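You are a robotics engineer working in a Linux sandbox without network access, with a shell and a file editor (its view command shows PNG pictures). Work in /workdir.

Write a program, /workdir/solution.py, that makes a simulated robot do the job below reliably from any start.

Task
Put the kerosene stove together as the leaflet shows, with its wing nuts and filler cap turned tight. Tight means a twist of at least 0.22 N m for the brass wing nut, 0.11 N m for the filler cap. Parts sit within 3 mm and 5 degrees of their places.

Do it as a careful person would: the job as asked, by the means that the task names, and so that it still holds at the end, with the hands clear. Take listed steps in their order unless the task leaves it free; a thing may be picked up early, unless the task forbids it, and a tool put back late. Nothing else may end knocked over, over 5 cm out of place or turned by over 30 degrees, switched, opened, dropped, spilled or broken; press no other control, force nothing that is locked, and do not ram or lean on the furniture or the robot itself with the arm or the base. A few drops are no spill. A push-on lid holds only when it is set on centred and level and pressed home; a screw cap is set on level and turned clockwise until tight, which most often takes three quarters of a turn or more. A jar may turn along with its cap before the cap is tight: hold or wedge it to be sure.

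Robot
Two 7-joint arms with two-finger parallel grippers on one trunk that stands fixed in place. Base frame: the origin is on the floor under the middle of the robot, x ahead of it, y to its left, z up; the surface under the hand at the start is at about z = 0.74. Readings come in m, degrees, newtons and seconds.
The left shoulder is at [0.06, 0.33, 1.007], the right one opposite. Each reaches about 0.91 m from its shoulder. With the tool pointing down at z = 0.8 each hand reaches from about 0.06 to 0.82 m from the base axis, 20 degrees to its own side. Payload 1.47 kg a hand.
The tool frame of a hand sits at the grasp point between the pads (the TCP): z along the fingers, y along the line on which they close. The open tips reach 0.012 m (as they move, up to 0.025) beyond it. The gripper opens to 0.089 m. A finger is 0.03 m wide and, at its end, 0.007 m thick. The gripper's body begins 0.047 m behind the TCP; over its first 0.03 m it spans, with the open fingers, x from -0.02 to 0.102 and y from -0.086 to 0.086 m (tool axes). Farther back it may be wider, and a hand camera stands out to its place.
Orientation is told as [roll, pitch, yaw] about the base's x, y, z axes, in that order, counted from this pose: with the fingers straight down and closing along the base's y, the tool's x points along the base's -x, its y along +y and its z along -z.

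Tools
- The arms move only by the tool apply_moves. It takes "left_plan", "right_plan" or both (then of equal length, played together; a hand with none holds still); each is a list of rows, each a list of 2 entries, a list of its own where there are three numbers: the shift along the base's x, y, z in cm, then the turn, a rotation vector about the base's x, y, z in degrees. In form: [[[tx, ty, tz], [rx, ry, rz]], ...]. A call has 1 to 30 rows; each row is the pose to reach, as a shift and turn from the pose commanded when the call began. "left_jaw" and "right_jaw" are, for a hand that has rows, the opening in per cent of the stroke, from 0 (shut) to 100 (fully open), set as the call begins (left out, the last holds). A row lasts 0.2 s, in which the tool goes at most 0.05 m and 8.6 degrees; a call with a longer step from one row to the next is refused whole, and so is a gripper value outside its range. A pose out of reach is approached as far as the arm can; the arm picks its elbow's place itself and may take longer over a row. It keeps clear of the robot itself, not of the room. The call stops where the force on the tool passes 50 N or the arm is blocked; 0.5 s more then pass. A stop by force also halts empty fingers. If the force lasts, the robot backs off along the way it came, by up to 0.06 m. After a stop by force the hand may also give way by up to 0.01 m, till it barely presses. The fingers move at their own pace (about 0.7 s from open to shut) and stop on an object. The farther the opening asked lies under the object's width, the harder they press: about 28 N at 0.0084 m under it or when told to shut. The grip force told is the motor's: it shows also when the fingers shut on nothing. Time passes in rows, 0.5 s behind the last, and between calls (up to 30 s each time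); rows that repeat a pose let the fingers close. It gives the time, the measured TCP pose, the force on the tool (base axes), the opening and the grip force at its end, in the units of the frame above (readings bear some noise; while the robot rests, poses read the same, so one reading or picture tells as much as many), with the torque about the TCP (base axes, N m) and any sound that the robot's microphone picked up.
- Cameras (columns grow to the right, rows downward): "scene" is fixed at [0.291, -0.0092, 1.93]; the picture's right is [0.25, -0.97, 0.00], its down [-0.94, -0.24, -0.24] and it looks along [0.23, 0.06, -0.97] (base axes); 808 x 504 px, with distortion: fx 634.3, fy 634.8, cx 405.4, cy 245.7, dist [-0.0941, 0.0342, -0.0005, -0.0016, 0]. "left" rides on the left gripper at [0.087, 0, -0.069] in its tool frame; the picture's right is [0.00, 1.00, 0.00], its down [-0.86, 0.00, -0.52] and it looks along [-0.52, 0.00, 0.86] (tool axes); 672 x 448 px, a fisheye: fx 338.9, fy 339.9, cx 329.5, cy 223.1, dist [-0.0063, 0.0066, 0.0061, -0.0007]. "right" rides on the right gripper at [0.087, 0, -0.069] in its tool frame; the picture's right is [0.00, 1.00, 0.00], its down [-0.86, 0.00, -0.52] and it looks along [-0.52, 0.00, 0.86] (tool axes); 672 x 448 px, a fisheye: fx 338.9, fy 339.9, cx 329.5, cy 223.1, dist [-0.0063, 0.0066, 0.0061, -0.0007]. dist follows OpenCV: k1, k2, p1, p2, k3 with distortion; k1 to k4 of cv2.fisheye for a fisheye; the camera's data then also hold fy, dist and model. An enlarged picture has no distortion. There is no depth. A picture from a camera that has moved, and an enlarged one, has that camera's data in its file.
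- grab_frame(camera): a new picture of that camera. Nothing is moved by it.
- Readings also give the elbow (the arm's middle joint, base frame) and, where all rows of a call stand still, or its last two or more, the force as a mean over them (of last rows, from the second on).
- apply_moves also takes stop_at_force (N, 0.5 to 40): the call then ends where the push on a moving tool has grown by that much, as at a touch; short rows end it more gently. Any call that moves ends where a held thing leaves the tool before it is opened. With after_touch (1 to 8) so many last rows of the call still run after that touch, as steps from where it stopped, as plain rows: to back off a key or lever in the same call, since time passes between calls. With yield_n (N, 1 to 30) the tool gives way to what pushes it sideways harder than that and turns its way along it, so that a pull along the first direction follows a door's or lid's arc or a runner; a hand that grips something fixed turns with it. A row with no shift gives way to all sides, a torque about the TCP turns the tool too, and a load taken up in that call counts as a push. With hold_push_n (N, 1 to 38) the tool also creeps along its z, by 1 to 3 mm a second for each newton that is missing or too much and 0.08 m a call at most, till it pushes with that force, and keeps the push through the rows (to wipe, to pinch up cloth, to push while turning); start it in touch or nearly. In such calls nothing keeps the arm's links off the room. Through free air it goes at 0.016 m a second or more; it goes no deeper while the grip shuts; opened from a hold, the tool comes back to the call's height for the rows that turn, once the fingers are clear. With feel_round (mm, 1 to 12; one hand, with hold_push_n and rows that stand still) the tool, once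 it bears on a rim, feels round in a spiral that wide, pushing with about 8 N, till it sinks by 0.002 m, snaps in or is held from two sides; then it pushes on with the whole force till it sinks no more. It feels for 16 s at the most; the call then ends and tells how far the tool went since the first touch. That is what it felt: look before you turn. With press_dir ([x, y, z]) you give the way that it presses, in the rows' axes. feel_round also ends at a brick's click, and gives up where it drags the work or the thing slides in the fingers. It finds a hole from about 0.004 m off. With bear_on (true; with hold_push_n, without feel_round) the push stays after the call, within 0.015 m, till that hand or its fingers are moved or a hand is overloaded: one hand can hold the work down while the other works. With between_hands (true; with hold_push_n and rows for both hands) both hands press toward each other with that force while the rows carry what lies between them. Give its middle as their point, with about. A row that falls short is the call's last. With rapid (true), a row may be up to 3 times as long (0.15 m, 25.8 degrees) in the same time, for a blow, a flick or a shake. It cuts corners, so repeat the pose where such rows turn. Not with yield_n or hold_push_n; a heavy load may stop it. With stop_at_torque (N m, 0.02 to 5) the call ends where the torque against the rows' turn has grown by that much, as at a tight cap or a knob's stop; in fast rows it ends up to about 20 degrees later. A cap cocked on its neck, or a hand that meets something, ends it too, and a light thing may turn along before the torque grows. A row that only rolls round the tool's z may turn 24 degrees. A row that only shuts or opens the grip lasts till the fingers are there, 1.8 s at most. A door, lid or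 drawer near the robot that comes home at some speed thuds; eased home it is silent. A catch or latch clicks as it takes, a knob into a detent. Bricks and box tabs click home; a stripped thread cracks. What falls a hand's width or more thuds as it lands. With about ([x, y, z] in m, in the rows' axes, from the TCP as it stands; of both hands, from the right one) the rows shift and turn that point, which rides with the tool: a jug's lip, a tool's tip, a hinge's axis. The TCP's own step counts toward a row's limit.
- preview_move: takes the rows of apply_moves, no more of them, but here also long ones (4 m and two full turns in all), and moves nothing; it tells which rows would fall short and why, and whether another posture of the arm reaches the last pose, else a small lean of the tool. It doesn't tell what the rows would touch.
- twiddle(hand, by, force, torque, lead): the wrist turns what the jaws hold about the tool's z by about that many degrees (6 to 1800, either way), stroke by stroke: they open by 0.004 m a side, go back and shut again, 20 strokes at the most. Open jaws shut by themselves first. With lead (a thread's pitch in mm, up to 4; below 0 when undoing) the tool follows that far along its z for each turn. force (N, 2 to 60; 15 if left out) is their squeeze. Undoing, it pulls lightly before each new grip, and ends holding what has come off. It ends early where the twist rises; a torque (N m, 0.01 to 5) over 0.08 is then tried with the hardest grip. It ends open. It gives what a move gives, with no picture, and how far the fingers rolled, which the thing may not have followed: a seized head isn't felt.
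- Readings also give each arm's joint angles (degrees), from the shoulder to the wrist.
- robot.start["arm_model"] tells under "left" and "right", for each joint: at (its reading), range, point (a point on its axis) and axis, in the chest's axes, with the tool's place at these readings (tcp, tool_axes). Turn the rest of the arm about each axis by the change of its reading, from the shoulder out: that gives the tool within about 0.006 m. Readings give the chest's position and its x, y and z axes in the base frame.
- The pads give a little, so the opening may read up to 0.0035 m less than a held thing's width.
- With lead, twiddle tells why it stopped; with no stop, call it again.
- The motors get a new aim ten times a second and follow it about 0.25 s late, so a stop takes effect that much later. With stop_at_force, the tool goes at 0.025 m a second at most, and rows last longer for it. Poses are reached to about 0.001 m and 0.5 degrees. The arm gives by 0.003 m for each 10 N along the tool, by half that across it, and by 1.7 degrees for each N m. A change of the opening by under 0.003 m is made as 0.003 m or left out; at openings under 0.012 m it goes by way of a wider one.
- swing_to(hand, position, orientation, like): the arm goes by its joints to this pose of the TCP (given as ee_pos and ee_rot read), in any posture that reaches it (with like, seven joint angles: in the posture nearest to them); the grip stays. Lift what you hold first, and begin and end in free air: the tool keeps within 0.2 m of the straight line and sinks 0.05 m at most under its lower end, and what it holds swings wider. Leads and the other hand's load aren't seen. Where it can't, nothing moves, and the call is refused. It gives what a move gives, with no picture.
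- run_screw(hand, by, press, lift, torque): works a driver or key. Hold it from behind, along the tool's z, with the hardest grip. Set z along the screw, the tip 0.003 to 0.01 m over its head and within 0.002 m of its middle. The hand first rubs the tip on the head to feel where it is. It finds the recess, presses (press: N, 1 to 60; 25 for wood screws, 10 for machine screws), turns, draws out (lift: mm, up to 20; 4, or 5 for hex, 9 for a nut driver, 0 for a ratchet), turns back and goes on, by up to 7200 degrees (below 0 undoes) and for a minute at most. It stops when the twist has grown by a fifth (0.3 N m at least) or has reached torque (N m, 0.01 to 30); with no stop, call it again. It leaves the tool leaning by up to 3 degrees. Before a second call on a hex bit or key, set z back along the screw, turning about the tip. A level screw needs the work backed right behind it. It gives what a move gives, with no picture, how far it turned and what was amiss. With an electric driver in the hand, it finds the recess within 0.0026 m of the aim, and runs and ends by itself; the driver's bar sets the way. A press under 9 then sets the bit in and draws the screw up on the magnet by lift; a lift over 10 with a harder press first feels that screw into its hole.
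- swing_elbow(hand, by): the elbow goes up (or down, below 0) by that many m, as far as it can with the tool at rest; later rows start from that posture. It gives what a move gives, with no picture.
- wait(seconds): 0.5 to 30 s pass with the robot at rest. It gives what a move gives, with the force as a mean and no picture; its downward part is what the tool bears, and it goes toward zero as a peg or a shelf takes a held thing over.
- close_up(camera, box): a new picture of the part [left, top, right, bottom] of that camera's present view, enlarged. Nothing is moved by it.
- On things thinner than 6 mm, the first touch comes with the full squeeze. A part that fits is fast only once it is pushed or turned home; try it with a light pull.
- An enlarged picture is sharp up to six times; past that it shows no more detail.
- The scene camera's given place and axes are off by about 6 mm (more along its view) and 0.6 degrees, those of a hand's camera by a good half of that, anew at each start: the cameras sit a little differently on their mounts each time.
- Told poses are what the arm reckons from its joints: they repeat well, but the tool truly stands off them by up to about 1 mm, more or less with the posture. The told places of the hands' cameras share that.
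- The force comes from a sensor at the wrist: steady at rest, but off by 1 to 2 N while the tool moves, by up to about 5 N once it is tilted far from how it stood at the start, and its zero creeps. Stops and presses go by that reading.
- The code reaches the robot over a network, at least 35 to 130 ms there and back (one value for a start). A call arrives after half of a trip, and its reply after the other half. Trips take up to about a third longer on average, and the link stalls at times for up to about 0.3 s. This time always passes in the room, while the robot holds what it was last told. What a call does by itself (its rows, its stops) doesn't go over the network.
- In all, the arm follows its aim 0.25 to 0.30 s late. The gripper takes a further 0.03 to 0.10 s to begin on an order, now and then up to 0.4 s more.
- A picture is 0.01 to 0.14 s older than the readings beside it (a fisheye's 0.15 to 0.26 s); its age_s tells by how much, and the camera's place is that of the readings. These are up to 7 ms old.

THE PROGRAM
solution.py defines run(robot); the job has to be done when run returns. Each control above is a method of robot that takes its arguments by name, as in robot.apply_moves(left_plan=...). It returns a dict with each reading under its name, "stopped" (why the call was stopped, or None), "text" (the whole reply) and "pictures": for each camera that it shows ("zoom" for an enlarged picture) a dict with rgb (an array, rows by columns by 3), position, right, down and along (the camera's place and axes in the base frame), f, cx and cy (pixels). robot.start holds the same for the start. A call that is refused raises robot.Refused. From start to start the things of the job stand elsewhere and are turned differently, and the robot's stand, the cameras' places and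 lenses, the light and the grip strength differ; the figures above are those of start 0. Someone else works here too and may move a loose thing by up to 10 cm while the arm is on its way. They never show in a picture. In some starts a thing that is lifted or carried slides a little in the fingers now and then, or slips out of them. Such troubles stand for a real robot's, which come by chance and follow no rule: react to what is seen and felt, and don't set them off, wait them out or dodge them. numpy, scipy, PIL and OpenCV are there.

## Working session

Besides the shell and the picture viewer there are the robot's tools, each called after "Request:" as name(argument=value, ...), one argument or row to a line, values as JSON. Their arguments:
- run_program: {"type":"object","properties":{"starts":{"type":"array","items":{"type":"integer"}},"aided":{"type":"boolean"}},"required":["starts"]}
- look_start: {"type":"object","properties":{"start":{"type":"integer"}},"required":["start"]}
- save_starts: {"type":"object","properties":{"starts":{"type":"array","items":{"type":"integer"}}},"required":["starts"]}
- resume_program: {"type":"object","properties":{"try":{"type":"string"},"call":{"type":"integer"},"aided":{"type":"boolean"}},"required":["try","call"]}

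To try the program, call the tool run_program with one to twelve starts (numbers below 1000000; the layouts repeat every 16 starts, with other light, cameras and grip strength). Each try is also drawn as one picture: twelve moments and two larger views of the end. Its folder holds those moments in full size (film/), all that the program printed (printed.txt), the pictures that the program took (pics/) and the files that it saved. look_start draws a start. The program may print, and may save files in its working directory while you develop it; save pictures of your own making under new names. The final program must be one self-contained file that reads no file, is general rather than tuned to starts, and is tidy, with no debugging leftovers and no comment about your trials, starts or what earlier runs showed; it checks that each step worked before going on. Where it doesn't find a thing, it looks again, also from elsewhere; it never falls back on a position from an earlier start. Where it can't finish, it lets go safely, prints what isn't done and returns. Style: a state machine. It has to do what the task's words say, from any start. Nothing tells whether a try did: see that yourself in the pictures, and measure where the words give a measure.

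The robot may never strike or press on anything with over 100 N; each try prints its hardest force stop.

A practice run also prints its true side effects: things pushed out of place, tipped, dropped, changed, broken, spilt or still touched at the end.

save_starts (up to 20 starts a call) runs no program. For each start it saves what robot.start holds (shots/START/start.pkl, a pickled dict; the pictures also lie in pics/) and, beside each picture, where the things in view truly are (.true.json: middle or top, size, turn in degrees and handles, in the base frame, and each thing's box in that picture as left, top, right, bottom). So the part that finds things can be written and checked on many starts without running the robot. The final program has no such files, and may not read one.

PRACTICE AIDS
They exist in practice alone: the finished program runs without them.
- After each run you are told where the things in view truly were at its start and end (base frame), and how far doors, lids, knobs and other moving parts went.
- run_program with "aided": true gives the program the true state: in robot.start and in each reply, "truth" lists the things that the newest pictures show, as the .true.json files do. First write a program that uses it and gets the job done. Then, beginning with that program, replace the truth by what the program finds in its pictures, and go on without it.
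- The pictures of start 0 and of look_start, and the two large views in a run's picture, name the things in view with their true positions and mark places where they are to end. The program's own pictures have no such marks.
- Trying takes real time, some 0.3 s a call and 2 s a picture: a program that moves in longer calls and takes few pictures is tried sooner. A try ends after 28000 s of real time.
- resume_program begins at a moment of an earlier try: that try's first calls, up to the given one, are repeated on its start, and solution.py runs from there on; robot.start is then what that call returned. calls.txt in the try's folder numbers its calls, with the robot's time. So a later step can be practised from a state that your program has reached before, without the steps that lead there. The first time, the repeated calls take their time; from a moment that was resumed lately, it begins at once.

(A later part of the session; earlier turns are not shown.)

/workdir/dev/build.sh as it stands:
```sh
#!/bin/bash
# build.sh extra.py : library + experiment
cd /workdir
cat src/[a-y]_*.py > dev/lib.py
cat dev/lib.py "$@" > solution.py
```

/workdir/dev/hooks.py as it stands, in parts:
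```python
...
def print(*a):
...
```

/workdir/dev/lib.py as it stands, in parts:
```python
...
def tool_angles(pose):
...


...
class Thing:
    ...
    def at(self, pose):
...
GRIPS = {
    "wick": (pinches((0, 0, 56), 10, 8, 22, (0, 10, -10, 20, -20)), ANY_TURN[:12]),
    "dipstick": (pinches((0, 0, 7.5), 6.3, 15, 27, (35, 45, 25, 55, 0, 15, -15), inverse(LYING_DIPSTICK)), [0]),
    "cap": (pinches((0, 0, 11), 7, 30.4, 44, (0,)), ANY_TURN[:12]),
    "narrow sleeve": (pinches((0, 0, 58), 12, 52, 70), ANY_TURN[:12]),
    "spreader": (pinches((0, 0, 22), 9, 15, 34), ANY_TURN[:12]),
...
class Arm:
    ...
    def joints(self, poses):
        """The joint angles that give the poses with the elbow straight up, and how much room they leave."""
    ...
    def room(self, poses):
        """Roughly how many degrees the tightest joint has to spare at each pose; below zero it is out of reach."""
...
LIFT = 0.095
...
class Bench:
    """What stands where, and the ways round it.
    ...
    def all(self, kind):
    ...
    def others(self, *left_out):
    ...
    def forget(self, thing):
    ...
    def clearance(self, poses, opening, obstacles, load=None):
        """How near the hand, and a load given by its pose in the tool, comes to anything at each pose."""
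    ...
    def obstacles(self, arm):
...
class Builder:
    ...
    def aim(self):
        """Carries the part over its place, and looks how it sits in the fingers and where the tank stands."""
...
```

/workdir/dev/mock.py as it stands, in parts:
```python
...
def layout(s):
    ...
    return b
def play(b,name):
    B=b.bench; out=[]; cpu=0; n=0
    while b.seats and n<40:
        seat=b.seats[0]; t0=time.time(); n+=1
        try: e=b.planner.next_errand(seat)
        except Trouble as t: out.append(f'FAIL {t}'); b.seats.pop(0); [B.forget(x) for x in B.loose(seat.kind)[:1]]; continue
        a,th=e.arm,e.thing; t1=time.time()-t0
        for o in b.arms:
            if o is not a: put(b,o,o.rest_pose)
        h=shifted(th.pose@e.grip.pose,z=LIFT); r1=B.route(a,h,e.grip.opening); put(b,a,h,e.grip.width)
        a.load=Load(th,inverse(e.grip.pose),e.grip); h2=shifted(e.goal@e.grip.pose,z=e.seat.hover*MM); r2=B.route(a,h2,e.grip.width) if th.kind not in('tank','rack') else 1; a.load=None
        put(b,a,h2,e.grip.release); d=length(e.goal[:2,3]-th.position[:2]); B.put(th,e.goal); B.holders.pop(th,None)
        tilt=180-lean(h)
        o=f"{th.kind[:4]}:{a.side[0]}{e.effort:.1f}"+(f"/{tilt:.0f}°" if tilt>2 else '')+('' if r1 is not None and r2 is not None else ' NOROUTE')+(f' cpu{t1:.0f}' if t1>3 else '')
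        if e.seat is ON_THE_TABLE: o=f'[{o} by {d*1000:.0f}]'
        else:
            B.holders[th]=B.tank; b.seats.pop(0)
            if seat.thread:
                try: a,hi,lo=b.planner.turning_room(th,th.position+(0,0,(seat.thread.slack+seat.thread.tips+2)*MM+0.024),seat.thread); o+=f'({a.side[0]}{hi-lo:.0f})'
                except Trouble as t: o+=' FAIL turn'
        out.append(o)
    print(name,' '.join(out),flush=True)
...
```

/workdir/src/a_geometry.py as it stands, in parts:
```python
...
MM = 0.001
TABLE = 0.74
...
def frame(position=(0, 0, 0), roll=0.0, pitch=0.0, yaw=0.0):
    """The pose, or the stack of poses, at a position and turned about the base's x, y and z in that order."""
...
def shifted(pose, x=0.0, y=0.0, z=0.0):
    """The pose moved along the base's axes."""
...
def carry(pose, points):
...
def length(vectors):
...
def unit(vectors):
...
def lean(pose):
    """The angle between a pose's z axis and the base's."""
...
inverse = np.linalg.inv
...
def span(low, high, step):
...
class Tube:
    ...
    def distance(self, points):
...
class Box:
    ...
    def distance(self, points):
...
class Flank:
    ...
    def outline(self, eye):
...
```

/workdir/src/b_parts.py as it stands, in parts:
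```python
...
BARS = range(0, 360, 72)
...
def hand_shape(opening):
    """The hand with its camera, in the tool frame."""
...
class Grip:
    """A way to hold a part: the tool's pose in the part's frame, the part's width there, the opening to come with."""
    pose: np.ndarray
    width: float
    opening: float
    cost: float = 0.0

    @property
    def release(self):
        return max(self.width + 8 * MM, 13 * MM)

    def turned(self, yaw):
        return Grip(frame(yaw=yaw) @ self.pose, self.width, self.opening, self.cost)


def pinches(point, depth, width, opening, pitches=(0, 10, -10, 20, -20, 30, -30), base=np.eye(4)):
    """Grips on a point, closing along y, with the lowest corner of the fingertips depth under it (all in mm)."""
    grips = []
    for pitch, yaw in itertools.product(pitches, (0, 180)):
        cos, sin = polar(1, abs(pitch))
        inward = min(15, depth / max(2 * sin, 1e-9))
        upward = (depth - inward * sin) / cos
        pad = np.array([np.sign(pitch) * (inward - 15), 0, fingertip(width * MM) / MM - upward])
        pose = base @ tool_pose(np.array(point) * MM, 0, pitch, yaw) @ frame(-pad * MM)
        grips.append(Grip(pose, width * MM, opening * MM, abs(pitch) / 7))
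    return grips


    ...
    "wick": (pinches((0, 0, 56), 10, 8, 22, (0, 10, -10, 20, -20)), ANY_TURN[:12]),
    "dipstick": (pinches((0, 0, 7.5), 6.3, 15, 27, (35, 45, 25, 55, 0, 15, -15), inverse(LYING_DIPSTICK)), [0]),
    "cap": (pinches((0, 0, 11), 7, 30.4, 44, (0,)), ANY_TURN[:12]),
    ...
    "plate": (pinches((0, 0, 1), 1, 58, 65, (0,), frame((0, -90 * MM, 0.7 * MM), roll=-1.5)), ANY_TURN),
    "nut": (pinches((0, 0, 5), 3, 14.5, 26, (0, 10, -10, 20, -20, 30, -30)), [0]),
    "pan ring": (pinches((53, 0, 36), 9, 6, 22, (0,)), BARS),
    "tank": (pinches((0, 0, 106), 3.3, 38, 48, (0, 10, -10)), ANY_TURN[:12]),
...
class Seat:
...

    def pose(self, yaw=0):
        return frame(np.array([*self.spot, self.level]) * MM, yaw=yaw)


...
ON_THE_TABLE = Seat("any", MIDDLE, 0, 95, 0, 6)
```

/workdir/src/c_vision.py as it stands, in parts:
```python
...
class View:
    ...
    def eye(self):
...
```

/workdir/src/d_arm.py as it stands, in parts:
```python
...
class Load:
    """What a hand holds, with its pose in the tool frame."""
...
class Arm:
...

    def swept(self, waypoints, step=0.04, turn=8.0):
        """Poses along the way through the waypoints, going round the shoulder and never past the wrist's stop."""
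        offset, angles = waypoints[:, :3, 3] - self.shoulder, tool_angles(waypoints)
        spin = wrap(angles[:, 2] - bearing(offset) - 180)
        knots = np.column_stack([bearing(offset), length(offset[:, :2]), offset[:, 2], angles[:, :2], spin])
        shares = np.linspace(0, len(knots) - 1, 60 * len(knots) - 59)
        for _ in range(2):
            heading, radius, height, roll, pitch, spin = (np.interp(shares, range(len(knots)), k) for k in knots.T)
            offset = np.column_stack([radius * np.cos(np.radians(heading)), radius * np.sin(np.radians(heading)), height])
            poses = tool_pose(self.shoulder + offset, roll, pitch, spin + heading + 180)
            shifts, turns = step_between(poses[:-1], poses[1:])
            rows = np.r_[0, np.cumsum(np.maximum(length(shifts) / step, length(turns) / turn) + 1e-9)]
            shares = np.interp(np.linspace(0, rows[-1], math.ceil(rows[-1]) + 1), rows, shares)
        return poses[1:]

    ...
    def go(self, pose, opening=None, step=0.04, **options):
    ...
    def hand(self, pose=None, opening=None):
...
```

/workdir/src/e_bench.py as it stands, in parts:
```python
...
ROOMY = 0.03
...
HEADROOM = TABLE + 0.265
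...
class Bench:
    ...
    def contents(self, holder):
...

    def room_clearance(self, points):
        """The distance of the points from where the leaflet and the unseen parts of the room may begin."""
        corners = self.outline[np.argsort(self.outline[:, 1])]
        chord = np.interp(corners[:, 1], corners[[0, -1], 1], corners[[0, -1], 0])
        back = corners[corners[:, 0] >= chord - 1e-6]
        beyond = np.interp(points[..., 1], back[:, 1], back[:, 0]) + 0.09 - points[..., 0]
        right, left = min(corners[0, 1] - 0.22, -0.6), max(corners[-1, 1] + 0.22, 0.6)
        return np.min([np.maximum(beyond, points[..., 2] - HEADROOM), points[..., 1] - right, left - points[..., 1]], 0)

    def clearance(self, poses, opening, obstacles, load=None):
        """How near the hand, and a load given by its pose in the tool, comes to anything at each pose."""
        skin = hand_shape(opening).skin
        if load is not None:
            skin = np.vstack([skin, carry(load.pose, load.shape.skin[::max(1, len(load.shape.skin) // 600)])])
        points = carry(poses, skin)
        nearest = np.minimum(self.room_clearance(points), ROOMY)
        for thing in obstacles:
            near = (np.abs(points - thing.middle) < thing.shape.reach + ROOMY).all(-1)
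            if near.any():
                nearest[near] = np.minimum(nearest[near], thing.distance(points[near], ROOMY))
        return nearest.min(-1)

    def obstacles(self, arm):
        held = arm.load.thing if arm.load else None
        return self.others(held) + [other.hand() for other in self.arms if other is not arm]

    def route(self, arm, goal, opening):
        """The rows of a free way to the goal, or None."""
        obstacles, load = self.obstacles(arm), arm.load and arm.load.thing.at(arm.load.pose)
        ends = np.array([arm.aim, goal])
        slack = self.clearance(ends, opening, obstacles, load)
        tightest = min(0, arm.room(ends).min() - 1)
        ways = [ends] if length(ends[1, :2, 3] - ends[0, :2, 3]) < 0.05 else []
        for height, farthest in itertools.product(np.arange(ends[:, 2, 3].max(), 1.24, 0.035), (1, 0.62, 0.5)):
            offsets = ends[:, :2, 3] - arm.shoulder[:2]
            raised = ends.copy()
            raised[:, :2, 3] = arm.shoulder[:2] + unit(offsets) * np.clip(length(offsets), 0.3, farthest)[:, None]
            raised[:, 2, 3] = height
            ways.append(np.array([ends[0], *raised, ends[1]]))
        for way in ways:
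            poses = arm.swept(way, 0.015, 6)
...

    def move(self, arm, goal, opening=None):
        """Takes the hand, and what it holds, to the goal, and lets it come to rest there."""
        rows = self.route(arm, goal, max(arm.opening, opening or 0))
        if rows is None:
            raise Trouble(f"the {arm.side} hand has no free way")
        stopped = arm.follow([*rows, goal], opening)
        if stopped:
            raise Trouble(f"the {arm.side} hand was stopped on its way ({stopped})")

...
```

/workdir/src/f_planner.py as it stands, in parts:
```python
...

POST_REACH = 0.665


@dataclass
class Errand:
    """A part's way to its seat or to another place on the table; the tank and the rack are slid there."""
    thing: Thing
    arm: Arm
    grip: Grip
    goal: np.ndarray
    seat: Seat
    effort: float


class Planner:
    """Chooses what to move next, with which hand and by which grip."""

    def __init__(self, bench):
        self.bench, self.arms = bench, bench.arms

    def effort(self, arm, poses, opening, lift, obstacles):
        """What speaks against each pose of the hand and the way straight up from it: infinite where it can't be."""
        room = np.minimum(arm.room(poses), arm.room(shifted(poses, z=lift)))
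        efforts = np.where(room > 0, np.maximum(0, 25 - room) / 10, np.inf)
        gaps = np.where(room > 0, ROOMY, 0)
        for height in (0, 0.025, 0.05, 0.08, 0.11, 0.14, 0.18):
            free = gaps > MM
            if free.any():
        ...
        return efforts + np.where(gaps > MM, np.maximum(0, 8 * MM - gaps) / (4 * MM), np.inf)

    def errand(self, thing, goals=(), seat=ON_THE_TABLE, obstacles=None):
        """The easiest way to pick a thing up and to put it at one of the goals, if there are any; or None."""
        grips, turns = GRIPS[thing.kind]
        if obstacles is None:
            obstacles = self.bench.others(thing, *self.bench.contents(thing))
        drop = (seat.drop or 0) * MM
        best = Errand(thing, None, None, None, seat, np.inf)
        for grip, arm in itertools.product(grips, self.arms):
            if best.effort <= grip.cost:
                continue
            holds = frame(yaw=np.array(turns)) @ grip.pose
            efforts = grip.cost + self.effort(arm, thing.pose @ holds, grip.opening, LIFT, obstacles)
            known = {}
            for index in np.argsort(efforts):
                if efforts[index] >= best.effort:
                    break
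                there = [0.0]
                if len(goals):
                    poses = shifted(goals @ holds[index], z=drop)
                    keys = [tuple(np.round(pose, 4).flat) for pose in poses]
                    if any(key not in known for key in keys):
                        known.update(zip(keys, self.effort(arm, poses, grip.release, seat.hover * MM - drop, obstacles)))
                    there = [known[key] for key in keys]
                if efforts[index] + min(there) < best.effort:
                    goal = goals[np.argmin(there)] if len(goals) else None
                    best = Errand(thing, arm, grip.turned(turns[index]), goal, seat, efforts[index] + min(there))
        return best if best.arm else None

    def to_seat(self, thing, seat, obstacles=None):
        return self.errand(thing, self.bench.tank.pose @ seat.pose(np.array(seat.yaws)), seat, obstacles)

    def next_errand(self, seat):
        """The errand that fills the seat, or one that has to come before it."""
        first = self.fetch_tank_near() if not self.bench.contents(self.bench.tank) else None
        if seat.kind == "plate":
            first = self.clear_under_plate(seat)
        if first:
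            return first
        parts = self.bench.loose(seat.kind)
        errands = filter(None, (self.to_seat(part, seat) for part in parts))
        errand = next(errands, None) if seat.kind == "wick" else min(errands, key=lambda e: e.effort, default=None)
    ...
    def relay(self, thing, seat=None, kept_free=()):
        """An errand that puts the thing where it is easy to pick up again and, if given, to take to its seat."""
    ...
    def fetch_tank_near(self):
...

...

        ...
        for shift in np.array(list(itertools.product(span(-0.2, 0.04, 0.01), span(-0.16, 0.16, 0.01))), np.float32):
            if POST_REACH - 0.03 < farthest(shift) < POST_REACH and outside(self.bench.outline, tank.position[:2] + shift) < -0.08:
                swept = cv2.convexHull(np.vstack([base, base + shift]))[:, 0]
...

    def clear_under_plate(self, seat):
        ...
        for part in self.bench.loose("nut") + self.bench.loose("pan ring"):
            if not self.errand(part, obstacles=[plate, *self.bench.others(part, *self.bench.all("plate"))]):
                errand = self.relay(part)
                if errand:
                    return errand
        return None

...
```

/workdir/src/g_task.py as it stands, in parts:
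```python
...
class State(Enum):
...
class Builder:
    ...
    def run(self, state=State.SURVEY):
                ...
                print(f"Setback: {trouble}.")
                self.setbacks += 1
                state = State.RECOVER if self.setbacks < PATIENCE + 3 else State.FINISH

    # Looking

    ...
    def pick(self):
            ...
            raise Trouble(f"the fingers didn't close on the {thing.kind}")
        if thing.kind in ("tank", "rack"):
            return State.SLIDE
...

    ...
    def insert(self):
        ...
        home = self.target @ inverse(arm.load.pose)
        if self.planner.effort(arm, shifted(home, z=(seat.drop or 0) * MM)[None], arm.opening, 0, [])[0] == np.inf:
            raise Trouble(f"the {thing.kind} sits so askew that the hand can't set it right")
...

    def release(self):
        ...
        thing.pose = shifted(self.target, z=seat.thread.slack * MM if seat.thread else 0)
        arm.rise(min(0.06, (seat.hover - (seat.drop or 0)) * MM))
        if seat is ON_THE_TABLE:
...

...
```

View /workdir/v/a.png

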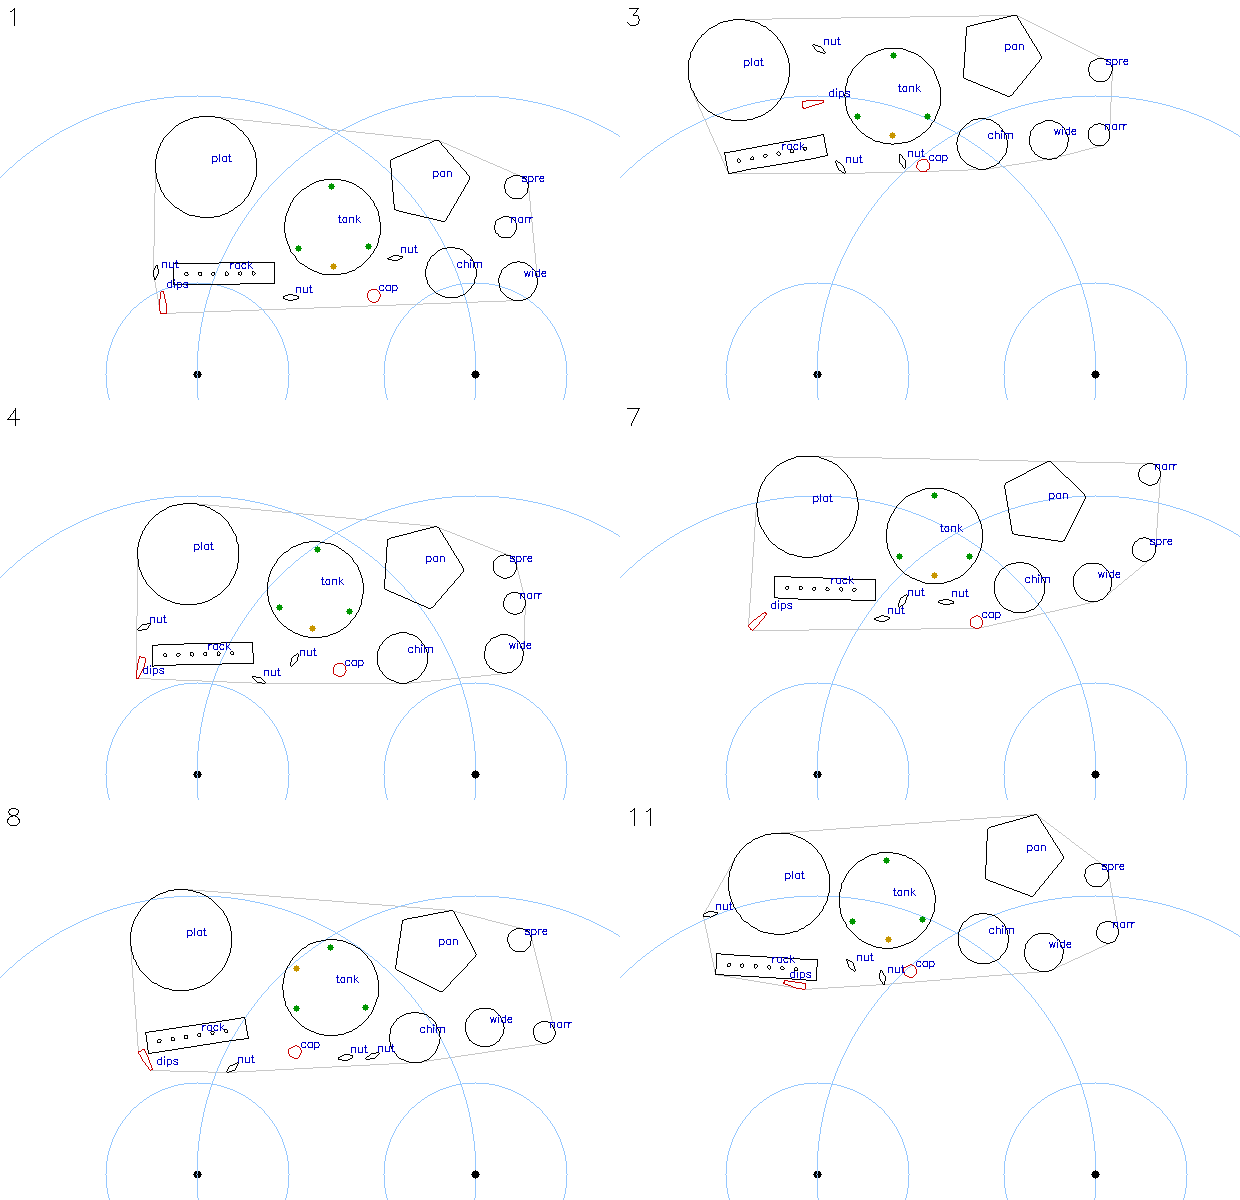

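```bash
cd /workdir && python - <<'E'
p='src/b_parts.py'; s=open(p).read()
s=s.replace("(35, 45, 25, 55, 0, 15, -15)","(35, 45, 25, 55, 0, 15, -15, -30, -45)")
s=s.replace('''    "nut": (pinches((0, 0, 5), 3, 14.5, 26, (0, 10, -10, 20, -20, 30, -30)), [0]),''','''    "nut": (pinches((0, 0, 5), 3, 14.5, 26) + pinches((0, 0, 13), 8, 34, 44, base=frame(yaw=90), cost=1.5), [0]),''')
s=s.replace("base=np.eye(4)):","base=np.eye(4), cost=0.0):").replace("abs(pitch) / 7))","cost + abs(pitch) / 7))")
s=s.replace('pinches((53, 0, 36), 9, 6, 22, (0,)), BARS','pinches((53, 0, 36), 9, 6, 22, (0,)) + pinches((53, 0, 36), 11, 6, 22, (10, -10, 20, -20), cost=3), BARS')
s=s.replace('''    def pose(self, yaw=0):
        return frame(np.array([*self.spot''','''    @property
    def rest(self):
        """How far over its home the part is when the hand lets go."""
        return (self.thread.slack if self.thread else self.drop or 0) * MM

    def pose(self, yaw=0):
        return frame(np.array([*self.spot''')
open(p,'w').write(s)
p='src/f_planner.py'; s=open(p).read()
s=s.replace("        drop = (seat.drop or 0) * MM\n","").replace("z=drop)","z=seat.rest)").replace("seat.hover * MM - drop","seat.hover * MM - seat.rest")
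s=s.replace("(0, 0.025, 0.05, 0.08, 0.11, 0.14, 0.18)","(0, 0.025, 0.05, 0.08, 0.11, 0.14, 0.17, 0.2)")
s=s.replace("< -0.08:","< -0.055:")
s=s.replace('''            if not self.errand(part, obstacles=[plate, *self.bench.others(part, *self.bench.all("plate"))]):
                errand = self.relay(part)
                if errand:
                    return errand
''','''            now = self.errand(part)
            then = self.errand(part, obstacles=[plate, *self.bench.others(part, *self.bench.all("plate"))])
            if now and (not then or then.effort > now.effort + 1):
                errand = self.relay(part)
                if errand:
                    return errand
''')
open(p,'w').write(s)
p='src/g_task.py'; s=open(p).read()
s=s.replace("shifted(home, z=(seat.drop or 0) * MM)[None]","shifted(home, z=seat.rest)[None]").replace("min(0.06, (seat.hover - (seat.drop or 0)) * MM)","min(0.06, seat.hover * MM - seat.rest)")
open(p,'w').write(s)
E
dev/build.sh dev/hooks.py; sed -i "s/except Trouble as t: out.append(f'FAIL {t}'); b.seats.pop(0);/except Trouble as t:\n            out.append(f'FAIL {t}'); b.seats.pop(0)\n            if 'tank' in str(t): break\n           /" dev/mock.py
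(timeout 500 python dev/mock.py 0 1 2 3 4 5 & timeout 500 python dev/mock.py 6 7 8 9 10 11; wait) | sed -E 's/wick:[lr][0-9.]+(\/[0-9]+°)? //g'
```

```text
6 dips:r4.8/25° cap:l0.2(r75) narr:r2.5/10° spre:r3.1/20° wide:l2.8 chim:l1.5 [nut:r0.7 by 164] [nut:r2.9 by 217] plat:l0.0 nut:l2.7(l220) nut:l1.0(l220) nut:r1.1(l220) pan :r2.4
0 dips:l3.6 cap:r0.0(r75) narr:l0.2 spre:r3.2/20° wide:r4.8/10° chim:l1.5 [nut:r0.9 by 94] [nut:r1.9 by 301] plat:l0.0 nut:l1.0(l220) nut:l1.5/10°(l220) nut:l1.6/10°(l220) pan :l0.0
1 FAIL no hand can bring the dipstick to its place cap:l0.6(l75) narr:r0.5 spre:r3.1/20° wide:r3.0 chim:l1.5 [nut:l0.0 by 98] plat:l0.0 nut:l0.7(r220) nut:r1.2(r220) nut:l2.9 NOROUTE(l220) pan :r0.0
7 [nut:r0.0 by 549] [nut:r3.9 by 279] [tank:l0.4 by 60] dips:l6.9/30° NOROUTE cap:l0.0 NOROUTE(r75) narr:r3.0/20° spre:r1.0 wide:r1.6 chim:l1.5 plat:l0.0 nut:l4.0(l220) nut:r2.6(l220) nut:r0.9(l220) pan :r0.1
2 [tank:l0.3 by 45] dips:l3.7 cap:l2.1 NOROUTE(l70) narr:r2.9/20° spre:r3.2/20° wide:r4.6/10° chim:l1.5 [nut:l1.5 by 176] plat:l0.0 nut:l1.8(l220) nut:l3.0(l220) nut:l1.3(l220) pan :r5.1/10°
8 [rack:l2.5 by 35] dips:l3.9 cap:r0.2(l70) narr:r0.4 spre:r1.7/10° wide:r1.4 chim:l1.5 [nut:l2.2 by 180] plat:l0.0 nut:r0.7(r220) nut:l1.5(l220) nut:l1.2(r220) pan :r0.0
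9 dips:l2.6 cap:l1.1(l75) narr:r3.6/20° spre:r4.6/20° wide:l1.4 chim:l1.5 [nut:r2.2 by 260] plat:l0.0 nut:l2.1(l220) nut:l1.5/10°(l220) nut:l1.8/10°(l220) pan :l0.6
3 [cap:r1.5 by 368] [nut:r6.7/20° by 435] [nut:r2.6/10° by 449] [tank:l2.2/10° by 120] dips:l3.8/15° cap:r2.1(l75) narr:r3.0/20° spre:r3.6/20° wide:r5.3/20° chim:l1.5 plat:l0.7 nut:l6.5/20°(l220) nut:r5.6/30°(l220) nut:r1.4/10°(l220) pan :r6.4/20°
10 dips:r3.3/15° cap:r0.5(l70) narr:r1.9 spre:r2.1/10° wide:l1.4 chim:l1.5 plat:l0.0 nut:l3.5(l220) nut:l3.7(l220) nut:r0.7(l220) pan :l0.3 NOROUTE
4 [rack:r2.3/10° by 20] dips:l4.7 cap:l0.9(r75) narr:r0.2 spre:r1.7/10° wide:r2.0 chim:l1.5 [nut:r1.5/10° by 203] plat:l0.0 nut:l1.2(l220) nut:r3.6/10°(l220) FAIL no hand can bring the nut to its place pan :r0.0
11 [cap:l0.0 by 92] [nut:r4.3/20° by 531] [nut:r3.1 by 369] [tank:l1.7/10° by 102] [rack:l0.1 by 35] dips:l4.4/29° cap:l0.0(l70) narr:r4.1/20° spre:r5.3/20° wide:l4.7/10° chim:l1.5 plat:l0.0 nut:l3.4/20°(l220) nut:r6.7/30°(l220) nut:r2.2/10°(l220) pan :r7.7/20°
5 dips:r6.9/35° cap:l1.0(l70) narr:r0.3 spre:r0.4 wide:r2.4 chim:r1.5 [nut:l2.8 by 161] [nut:l2.3 by 180] plat:l0.0 nut:l0.7(l220) nut:r0.7(l220) nut:l0.9(l220) pan :r0.0
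```

```bash
cd /workdir && cat > dev/t.py <<'E'
from mock import *
import lib
def why(b,th,goal=None,obst=None):
    P=b.planner; grips,turns=GRIPS[th.kind]; obst=obst or b.bench.others(th)
    for a in b.arms:
        for g in grips:
            p=th.pose@g.pose; r=min(a.room(p),a.room(shifted(p,z=LIFT)))
            if r>-30:
                c=[(round(1000*min(b.bench.clearance(shifted(p,z=h)[None],g.opening,[o])[0] for h in (0,.05,.1,.15))),o.kind) for o in obst]
                print(a.side,tool_angles(p).round(),'room',round(r),a.joints(p)[0].round(),min(c))
b=layout(1); B=b.bench
for w in B.all('wick'): B.forget(w)
d=B.all('dipstick')[0]; print(d.position,d.pose[:3,2]); why(b,d)
# route failures
_r=Bench.route
def route(s,arm,goal,opening):
    r=_r(s,arm,goal,opening)
    if r is None:
        ob,load=s.obstacles(arm),arm.load and arm.load.thing.at(arm.load.pose)
        print('NOROUTE',arm.side,'load' if load else '',arm.aim[:3,3],tool_angles(arm.aim).round(),goal[:3,3],tool_angles(goal).round())
        for e in (arm.aim,goal):
            print('  ',[(h,round(arm.room(shifted(e,z=h/1000))),min((round(1000*s.clearance(shifted(e,z=h/1000)[None],opening,[o],load)[0]),o.kind) for o in ob)) for h in (0,30,60,90,130,170)])
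    return r
Bench.route=route
for s in (1,2,7,10): play(layout(s),s)
E
python dev/t.py | sed -E 's/wick:[lr][0-9.]+(\/[0-9]+°)? //g' | cut -c1-260
```

```text
[0.256 0.416 0.743] [-0.99  -0.065  0.123]
left [ 0. 35.  4.] room -22 [-18.  -1.   0. 158. -10.  57. 174.] (-22, 'cap')
left [ 0. 45.  4.] room -23 [-16.   9.  -0. 150. -10.  66. 175.] (-61, 'cap')
left [  -0.   25. -176.] room -19 [ -26.  -31.    0.  182.   56.   11. -163.] (30, 'cap')
left [ 0. 25.  4.] room -19 [-20. -11.   0. 167. -10.  49. 171.] (17, 'cap')
left [ 0. 55.  4.] room -24 [-15.  19.  -0. 141. -10.  75. 176.] (-94, 'cap')
left [  -0.   -0. -176.] room -14 [-28. -39.   0. 188.  -1.  31. -24.] (30, 'cap')
left [0. 0. 4.] room -14 [-28. -39.   0. 188.  -1.  31. 156.] (30, 'cap')
left [  -0.   15. -176.] room -17 [  -4.  -30.    0.  184.   -1.   12. -113.] (30, 'cap')
left [ 0. 15.  4.] room -15 [-23. -21.   0. 175.  -8.  41. 167.] (30, 'cap')
left [  -0.  -15. -176.] room -1 [-23. -21.   0. 175.  -8.  41. -13.] (30, 'cap')
left [  0. -15.   4.] room -25 [ -4. -30.   0. 184.  -1.  12.  67.] (30, 'cap')
left [  -0.  -30. -176.] room 11 [-19.  -6.   0. 163. -10.  53.  -7.] (-6, 'cap')
left [  0. -30.   4.] room -27 [-127.    0.   -0.  193.   81.   25.  159.] (30, 'cap')
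left [  -0.  -45. -176.] room 24 [-16.   9.  -0. 150. -10.  66.  -5.] (-63, 'cap')
right [  -0.   35. -176.] room -7 [ 88.  83.   0.  23. -36.  74.  95.] (30, 'cap')
right [  -0.   45. -177.] room -6 [ 91.  84.   0.  23. -47.  76. 101.] (30, 'cap')
right [  -0.   25. -176.] room -9 [ 86.  81.   0.  23. -26.  74.  89.] (30, 'cap')
right [  -0.   55. -177.] room -8 [ 93.  87.   0.  23. -57.  79. 106.] (30, 'cap')
right [  -0.   -0. -176.] room -18 [78. 79.  0. 23.  0. 77. 74.] (30, 'cap')
right [0. 0. 4.] room -18 [  78.   79.    0.   23.    0.   77. -106.] (30, 'cap')
right [  -0.   15. -176.] room -12 [ 83.  80.   0.  23. -15.  74.  83.] (30, 'cap')
right [ 0. 15.  4.] room -27 [  74.   79.    0.   23.   14.   83. -112.] (30, 'cap')
right [  -0.  -15. -176.] room -27 [74. 79.  0. 23. 14. 83. 68.] (30, 'cap')
right [  0. -15.   4.] room -12 [ 83.  80.   0.  23. -15.  74. -97.] (30, 'cap')
right [  0. -30.   4.] room -8 [ 87.  82.   0.  23. -31.  74. -88.] (30, 'cap')
right [  0. -45.   3.] room -6 [ 91.  84.   0.  23. -47.  76. -79.] (30, 'cap')
NOROUTE left  [0.347 0.446 1.16 ] [   0.   -0. -158.] [0.303 0.43  0.862] [  0.  -0. 173.]
   [(0, 46, (30, 'cap')), (30, 46, (30, 'cap')), (60, 46, (30, 'cap')), (90, 40, (30, 'cap')), (130, 25, (30, 'cap')), (170, 11, (30, 'cap'))]
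   [(0, 8, (19, 'cap')), (30, 11, (19, 'cap')), (60, 15, (19, 'cap')), (90, 19, (21, 'cap')), (130, 25, (30, 'cap')), (170, 27, (30, 'cap'))]
NOROUTE left load [0.303 0.43  0.862] [  0.  -0. 173.] [ 0.365 -0.075  0.999] [  -0.    0. -118.]
   [(0, 8, (19, 'cap')), (30, 11, (19, 'cap')), (60, 15, (19, 'cap')), (90, 19, (21, 'cap')), (130, 25, (30, 'cap')), (170, 27, (30, 'cap'))]
   [(0, 37, (22, 'tank')), (30, 37, (30, 'cap')), (60, 37, (30, 'cap')), (90, 37, (30, 'cap')), (130, 30, (30, 'cap')), (170, 19, (30, 'cap'))]
1 FAIL no hand can bring the dipstick to its place cap:l0.6(l75) narr:r0.5 spre:r3.1/20° wide:r3.0 chim:l1.5 [nut:l0.0 by 98] plat:l0.0 nut:l0.7(r220) nut:r1.2(r220) nut:l2.9 NOROUTE(l220) pan :r0.0
NOROUTE left  [0.519 0.06  0.89 ] [  -0.   83. -137.] [ 0.625 -0.082  0.864] [0. 0. 0.]
   [(0, 7, (25, 'dipstick')), (30, 10, (30, 'cap')), (60, 13, (30, 'cap')), (90, 16, (30, 'cap')), (130, 20, (30, 'cap')), (170, 25, (30, 'cap'))]
   [(0, 4, (25, 'tank')), (30, 2, (25, 'tank')), (60, -1, (29, 'tank')), (90, -4, (30, 'cap')), (130, -9, (30, 'cap')), (170, -15, (30, 'cap'))]
NOROUTE left load [ 0.625 -0.082  0.864] [0. 0. 0.] [0.619 0.21  0.871] [  -0.    0. -107.]
   [(0, 4, (30, 'chimney')), (30, 2, (30, 'chimney')), (60, -1, (30, 'chimney')), (90, -4, (30, 'chimney')), (130, -9, (30, 'chimney')), (170, -15, (30, 'chimney'))]
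   [(0, 43, (13, 'tank')), (30, 47, (23, 'tank')), (60, 47, (28, 'tank')), (90, 43, (30, 'chimney')), (130, 37, (30, 'chimney')), (170, 29, (30, 'chimney'))]
2 [tank:l0.3 by 45] dips:l3.7 cap:l2.1 NOROUTE(l70) narr:r2.9/20° spre:r3.2/20° wide:r4.6/10° chim:l1.5 [nut:l1.5 by 176] plat:l0.0 nut:l1.8(l220) nut:l3.0(l220) nut:l1.3(l220) pan :r5.1/10°
NOROUTE left load [0.412 0.487 0.865] [ -0. -30. -46.] [ 0.604 -0.049  0.893] [   0.   53. -120.]
   [(0, 28, (30, 'cap')), (30, 29, (30, 'cap')), (60, 31, (30, 'cap')), (90, 33, (30, 'cap')), (130, 37, (30, 'cap')), (170, 42, (30, 'cap'))]
   [(0, 2, (17, 'tank')), (30, 1, (18, 'tank')), (60, -1, (25, 'tank')), (90, -3, (30, 'cap')), (130, -6, (30, 'cap')), (170, -11, (30, 'cap'))]
NOROUTE left  [ 0.604 -0.049  0.893] [   0.   53. -120.] [ 0.422 -0.048  0.864] [-0.  0. 75.]
   [(0, 2, (3, 'tank')), (30, 1, (5, 'tank')), (60, -1, (15, 'tank')), (90, -3, (30, 'cap')), (130, -6, (30, 'cap')), (170, -11, (30, 'cap'))]
   [(0, 38, (30, 'cap')), (30, 42, (30, 'cap')), (60, 47, (30, 'cap')), (90, 51, (30, 'cap')), (130, 55, (30, 'cap')), (170, 47, (30, 'cap'))]
7 [nut:r0.0 by 549] [nut:r3.9 by 279] [tank:l0.4 by 60] dips:l6.9/30° NOROUTE cap:l0.0 NOROUTE(r75) narr:r3.0/20° spre:r1.0 wide:r1.6 chim:l1.5 plat:l0.0 nut:l4.0(l220) nut:r2.6(l220) nut:r0.9(l220) pan :r0.1
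NOROUTE left  [0.347 0.446 1.16 ] [   0.   -0. -158.] [ 0.567 -0.076  0.887] [ -0.  -0. 132.]
   [(0, 46, (30, 'cap')), (30, 46, (30, 'cap')), (60, 46, (30, 'cap')), (90, 40, (30, 'cap')), (130, 25, (30, 'cap')), (170, 11, (30, 'cap'))]
   [(0, 22, (20, 'plate')), (30, 19, (28, 'plate')), (60, 16, (30, 'cap')), (90, 12, (30, 'cap')), (130, 6, (30, 'cap')), (170, -1, (30, 'cap'))]
10 dips:r3.3/15° cap:r0.5(l70) narr:r1.9 spre:r2.1/10° wide:l1.4 chim:l1.5 plat:l0.0 nut:l3.5(l220) nut:l3.7(l220) nut:r0.7(l220) pan :l0.3 NOROUTE
```

```bash
cd /workdir && python - <<'E'
p='src/e_bench.py'; s=open(p).read()
old=s[s.index("    def room_clearance"):s.index("    def move(")]
new='''    def room_clearance(self, points):
        """The distance of the points from where the leaflet and the unseen parts of the room may begin."""
        xs, ys = self.outline.T
        across = span(ys.min(), ys.max(), 0.02)
        back = np.where(np.abs(ys - across[:, None]) < 0.15, xs, xs.mean()).max(1)
        beyond = np.interp(points[..., 1], across, back) + 0.09 - points[..., 0]
        right, left = min(ys.min() - 0.22, -0.6), max(ys.max() + 0.22, 0.6)
        return np.min([np.maximum(beyond, points[..., 2] - HEADROOM), points[..., 1] - right, left - points[..., 1]], 0)

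    def clearance(self, poses, opening, obstacles, load=None):
        """How near the hand and its load come to anything at each pose; only the fingertips may near the table."""
        skin = hand_shape(opening).skin
        body = np.flatnonzero(skin[:, 2] < -0.015)
        if load:
            shape = load.thing.shape
            skin = np.vstack([skin, carry(load.pose, shape.skin[::max(1, len(shape.skin) // 600)])])
        points = carry(poses, skin)
        nearest = np.minimum(self.room_clearance(points), ROOMY)
        for thing in obstacles:
            near = (np.abs(points - thing.middle) < thing.shape.reach + ROOMY).all(-1)
            if near.any():
                nearest[near] = np.minimum(nearest[near], thing.distance(points[near], ROOMY))
        return np.minimum(nearest.min(-1), points[:, body, 2].min(-1) - TABLE - 8 * MM)

    def obstacles(self, arm):
        return self.others(arm.load and arm.load.thing) + [other.hand() for other in self.arms if other is not arm]

    @staticmethod
    def route(arm, ends, clearance):
        """The rows of a way from one end to the other, up, across and down, or None if none is free."""
        slack, tightest = clearance(ends), min(0, arm.room(ends).min() - 1)

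        def ways():
            if length(ends[1, :2, 3] - ends[0, :2, 3]) < 0.05:
                yield ends
            for height, room in itertools.product(np.arange(ends[:, 2, 3].max(), 1.24, 0.035), (2, 15)):
                climbs = [[arm.within_reach(shifted(end, z=share * (height - end[2, 3])), share * room)
                           for share in (0.25, 0.5, 0.75, 1)] for end in ends]
                yield np.array([ends[0], *climbs[0], *climbs[1][::-1], ends[1]])

        for way in ways():
            poses = arm.swept(way, 0.015, 6)
            allowed = [room + 0.2 * (length(shifts[:, :2]) + 2 * MM * length(turns))
                       for room, (shifts, turns) in zip(slack, (step_between(poses, end) for end in ends))]
            needed = np.minimum(np.min(allowed, 0), ROOMY) - 3 * MM
            if arm.room(poses).min() >= tightest and all(
                    (clearance(poses[part::4]) >= needed[part::4]).all() for part in range(min(4, len(poses)))):
                return arm.swept(way)
        return None

'''
s=s.replace(old,new)
s=s.replace('''        rows = self.route(arm, goal, max(arm.opening, opening or 0))
''','''        widest, obstacles = max(arm.opening, opening or 0), self.obstacles(arm)
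        rows = self.route(arm, np.array([arm.aim, goal]), lambda poses: self.clearance(poses, widest, obstacles, arm.load))
''')
open(p,'w').write(s)
p='src/d_arm.py'; s=open(p).read()
s=s.replace('''    def swept(self''','''    def within_reach(self, pose, room):
        """The pose, drawn in toward the shoulder or pushed out from it until the joints have that much room."""
        outward = unit((pose[:3, 3] - self.shoulder) * (1, 1, 0))
        poses = frame(np.array(sorted(span(-0.2, 0.12, 0.005), key=abs))[:, None] * outward) @ pose
        return poses[np.argmax(self.room(poses) >= room)]

    def swept(self''')
open(p,'w').write(s)
p='src/f_planner.py'; s=open(p).read()
s=s.replace('''        efforts = np.where(room > 0, np.maximum(0, 25 - room) / 10, np.inf)
''','''        leans = np.degrees(np.arccos(np.clip(-poses[:, 2, 2], -1, 1)))
        efforts = np.where(room > 0, np.maximum(0, 25 - room) / 10 + np.maximum(0, leans - 35) / 4, np.inf)
''')
old=s[s.index("    def errand(self"):s.index("    def to_seat")]
new='''    def errand(self, thing, goals=(), seat=ON_THE_TABLE, obstacles=None):
        """The easiest way to pick a thing up and to put it at one of the goals, if there are any; or None.

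        With obstacles of its own the errand is only a supposed one, and its paths aren't checked.
        """
        grips, turns = GRIPS[thing.kind]
        supposed = obstacles is not None or not len(goals)
        if obstacles is None:
            obstacles = self.bench.others(thing, *self.bench.contents(thing))
        best = Errand(thing, None, None, None, seat, np.inf)
        for grip, arm in itertools.product(grips, self.arms):
            cost = grip.cost + sum(failed.is_like(thing, arm, grip) for failed in self.failures)
            if best.effort <= cost:
                continue
            holds = frame(yaw=np.array(turns)) @ grip.pose
            efforts = cost + self.effort(arm, thing.pose @ holds, grip.opening, LIFT, obstacles)
            known, options = {}, []
            for index in np.argsort(efforts):
                if efforts[index] >= min([best.effort] + [option.effort + 0.5 for option in options]):
                    break
                there = [0.0]
                if len(goals):
                    poses = shifted(goals @ holds[index], z=seat.rest)
                    keys = [tuple(np.round(pose, 4).flat) for pose in poses]
                    if any(key not in known for key in keys):
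                        known.update(zip(keys, self.effort(arm, poses, grip.release, seat.hover * MM - seat.rest, obstacles)))
                    there = [known[key] for key in keys]
                goal = goals[np.argmin(there)] if len(goals) else None
                options.append(Errand(thing, arm, grip.turned(turns[index]), goal, seat, efforts[index] + min(there)))
            options = sorted((option for option in options if option.effort < best.effort), key=lambda option: option.effort)
            best = next((option for option in options[:2] if supposed or self.has_paths(option, obstacles)), best)
        return best if best.arm else None

    def has_paths(self, errand, obstacles):
        arm, grip = errand.arm, errand.grip
        load = Load(errand.thing, inverse(grip.pose), grip)
        above = shifted(errand.thing.pose @ grip.pose, z=LIFT)
        there = shifted(errand.goal @ grip.pose, z=errand.seat.hover * MM)
        legs = [(arm.rest_pose, above, grip.opening, None)]
        if errand.thing.kind not in SLID:
            legs.append((above, there, grip.width, load))
        return all(self.bench.route(arm, np.array(ends), lambda poses: self.bench.clearance(poses, opening, obstacles, held))
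                   is not None for *ends, opening, held in legs)

'''
s=s.replace(old,new)
s=s.replace('''    effort: float

''','''    effort: float

    def is_like(self, thing, arm, grip):
        return self.thing is thing and self.arm is arm and abs(self.grip.pose[2] - grip.pose[2]).max() < 1e-6

''',1)
s=s.replace("        self.bench, self.arms = bench, bench.arms\n","        self.bench, self.arms = bench, bench.arms\n        self.failures = []\n")
s=s.replace("POST_REACH = 0.665\n",'POST_REACH = 0.665\nSLID = ("tank", "rack")\n')
open(p,'w').write(s)
p='src/g_task.py'; s=open(p).read()
s=s.replace('thing.kind in ("tank", "rack")','thing.kind in SLID')
s=s.replace('''                self.setbacks += 1
                state = State.RECOVER''','''                self.setbacks += 1
                if state in (State.FETCH, State.PICK, State.AIM, State.INSERT):
                    self.planner.failures.append(self.errand)
                state = State.RECOVER''')
open(p,'w').write(s)
p='dev/mock.py'; s=open(p).read()
s=s.replace("r1=B.route(a,h,e.grip.opening)","r1=route(B,a,h,e.grip.opening)").replace("r2=B.route(a,h2,e.grip.width)","r2=route(B,a,h2,e.grip.width)")
s=s.replace("def play(","def route(B,a,goal,w): return B.route(a,np.array([a.aim,goal]),lambda p:B.clearance(p,w,B.obstacles(a),a.load))\ndef play(")
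s=s.replace("""+(f"/{tilt:.0f}°" if tilt>2 else '')""","""+(f"/{tilt:.0f}°" if tilt>2 else '')+(f">{180-lean(h2):.0f}°" if abs(180-lean(h2)-tilt)>2 else '')""")
open(p,'w').write(s)
E
dev/build.sh dev/hooks.py; time (timeout 550 python dev/mock.py 0 1 2 3 4 5 & timeout 550 python dev/mock.py 6 7 8 9 10 11; wait) | sed -E 's/wick:[lr][0-9.]+(\/[0-9]+°)? //g'
```

```text
6 [dips:r5.8/25° by 601] dips:r8.8/30°>53° cap:l0.2(r75) narr:r2.5/10° [spre:r3.8/20° by 479] spre:l0.5 wide:l2.8 chim:l1.5 [nut:r0.7 by 164] [nut:r2.9 by 217] plat:l0.0 nut:l2.7 FAIL turn nut:l1.0(l220) nut:r1.1(l220) pan :r2.4
7 [nut:r0.0 by 549] [nut:r3.9 by 279] [tank:l0.4 by 60] dips:l11.3/30°>53° cap:l0.0(r75) narr:r3.0/10° spre:r1.0 wide:r1.6 chim:l1.5 plat:l0.0 nut:l4.0(l220) nut:r2.6(l220) nut:r0.9(l220) pan :r0.9
8 [rack:l2.5 by 35] dips:l9.9/30°>53° cap:r0.2(l70) narr:r0.4 spre:r0.2 wide:r1.4 chim:l1.5 [nut:l2.2 by 180] plat:l0.0 nut:r0.7(r220) nut:l1.5 FAIL turn nut:l1.2(r220) pan :r0.0
9 dips:l8.9/29°>53° cap:l1.1(l75) narr:r3.6/20° spre:r4.0/20° wide:l1.4 chim:l1.5 [nut:r2.2 by 260] plat:l0.0 nut:l2.1 FAIL turn nut:l1.5/10°(l220) nut:l1.8/10°(l220) pan :l0.6
0 FAIL no hand can bring the dipstick to its place cap:r0.0(r75) narr:l1.4/10° spre:r3.2/20° wide:r4.8/10° chim:l1.5 [nut:r0.9 by 94] [nut:r1.9 by 301] plat:l0.0 FAIL no hand can bring the nut to its place nut:l0.8(l220) nut:l1.4/10°(l220) pan :l0.0
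1 NOROUTE [dips:l8.0/30° cpu5 by 612] dips:r10.8/30°>53° cap:l0.6(l75) narr:r0.5 spre:r0.7 wide:r2.9 chim:l1.5 [nut:l0.0 by 98] plat:l0.0 nut:l0.7 FAIL turn nut:r1.2(r220) nut:l2.9/10°(l220) pan :r0.0
2 [tank:l0.3 by 45] dips:l9.4/31°>53° cap:l2.1(l70) narr:r2.9/20° spre:r3.1/20° wide:r4.6/10° chim:l1.5 [nut:l1.5 by 176] plat:l0.0 nut:l1.8(l220) nut:l3.0 FAIL turn nut:l1.3(l220) pan :r5.1/10°
3 [cap:r1.5 by 368] [nut:r6.7/20° by 435] [nut:r2.6/10° by 449] [tank:l2.2/10° by 120] dips:l9.2/30°>53° cap:r2.1(l75) narr:r3.0/20° spre:r3.6/20° wide:r5.3/20° chim:l1.5 plat:l0.7 nut:l6.7/30°(l220) nut:r5.6/30°(l220) FAIL no hand can bring the nut to its place pan :r6.4/20°
10 dips:r8.8/30°>53° cap:r0.5(l70) narr:r1.4/10° spre:r2.1/10° wide:l1.4 chim:l1.5 plat:l0.0 FAIL no hand can bring the nut to its place nut:l2.0/10°(l220) nut:r0.7(l220) pan :l0.3
11 [cap:l0.0 by 92] [nut:r4.3/20° by 531] [nut:r3.1 by 369] [tank:l1.8/10° by 102] [rack:l0.1 by 35] dips:l8.9/29°>53° cap:l0.0(l70) narr:r4.1/20° spre:r4.7/30° wide:l4.7/10° cpu3 chim:l1.5 plat:l0.0 nut:l3.3/10°(l220) nut:r6.7/30°(l220) nut:r2.2/10°(l220) pan :r7.7/20°
real	9m10.010s
user	16m53.839s
sys	0m0.349s
```

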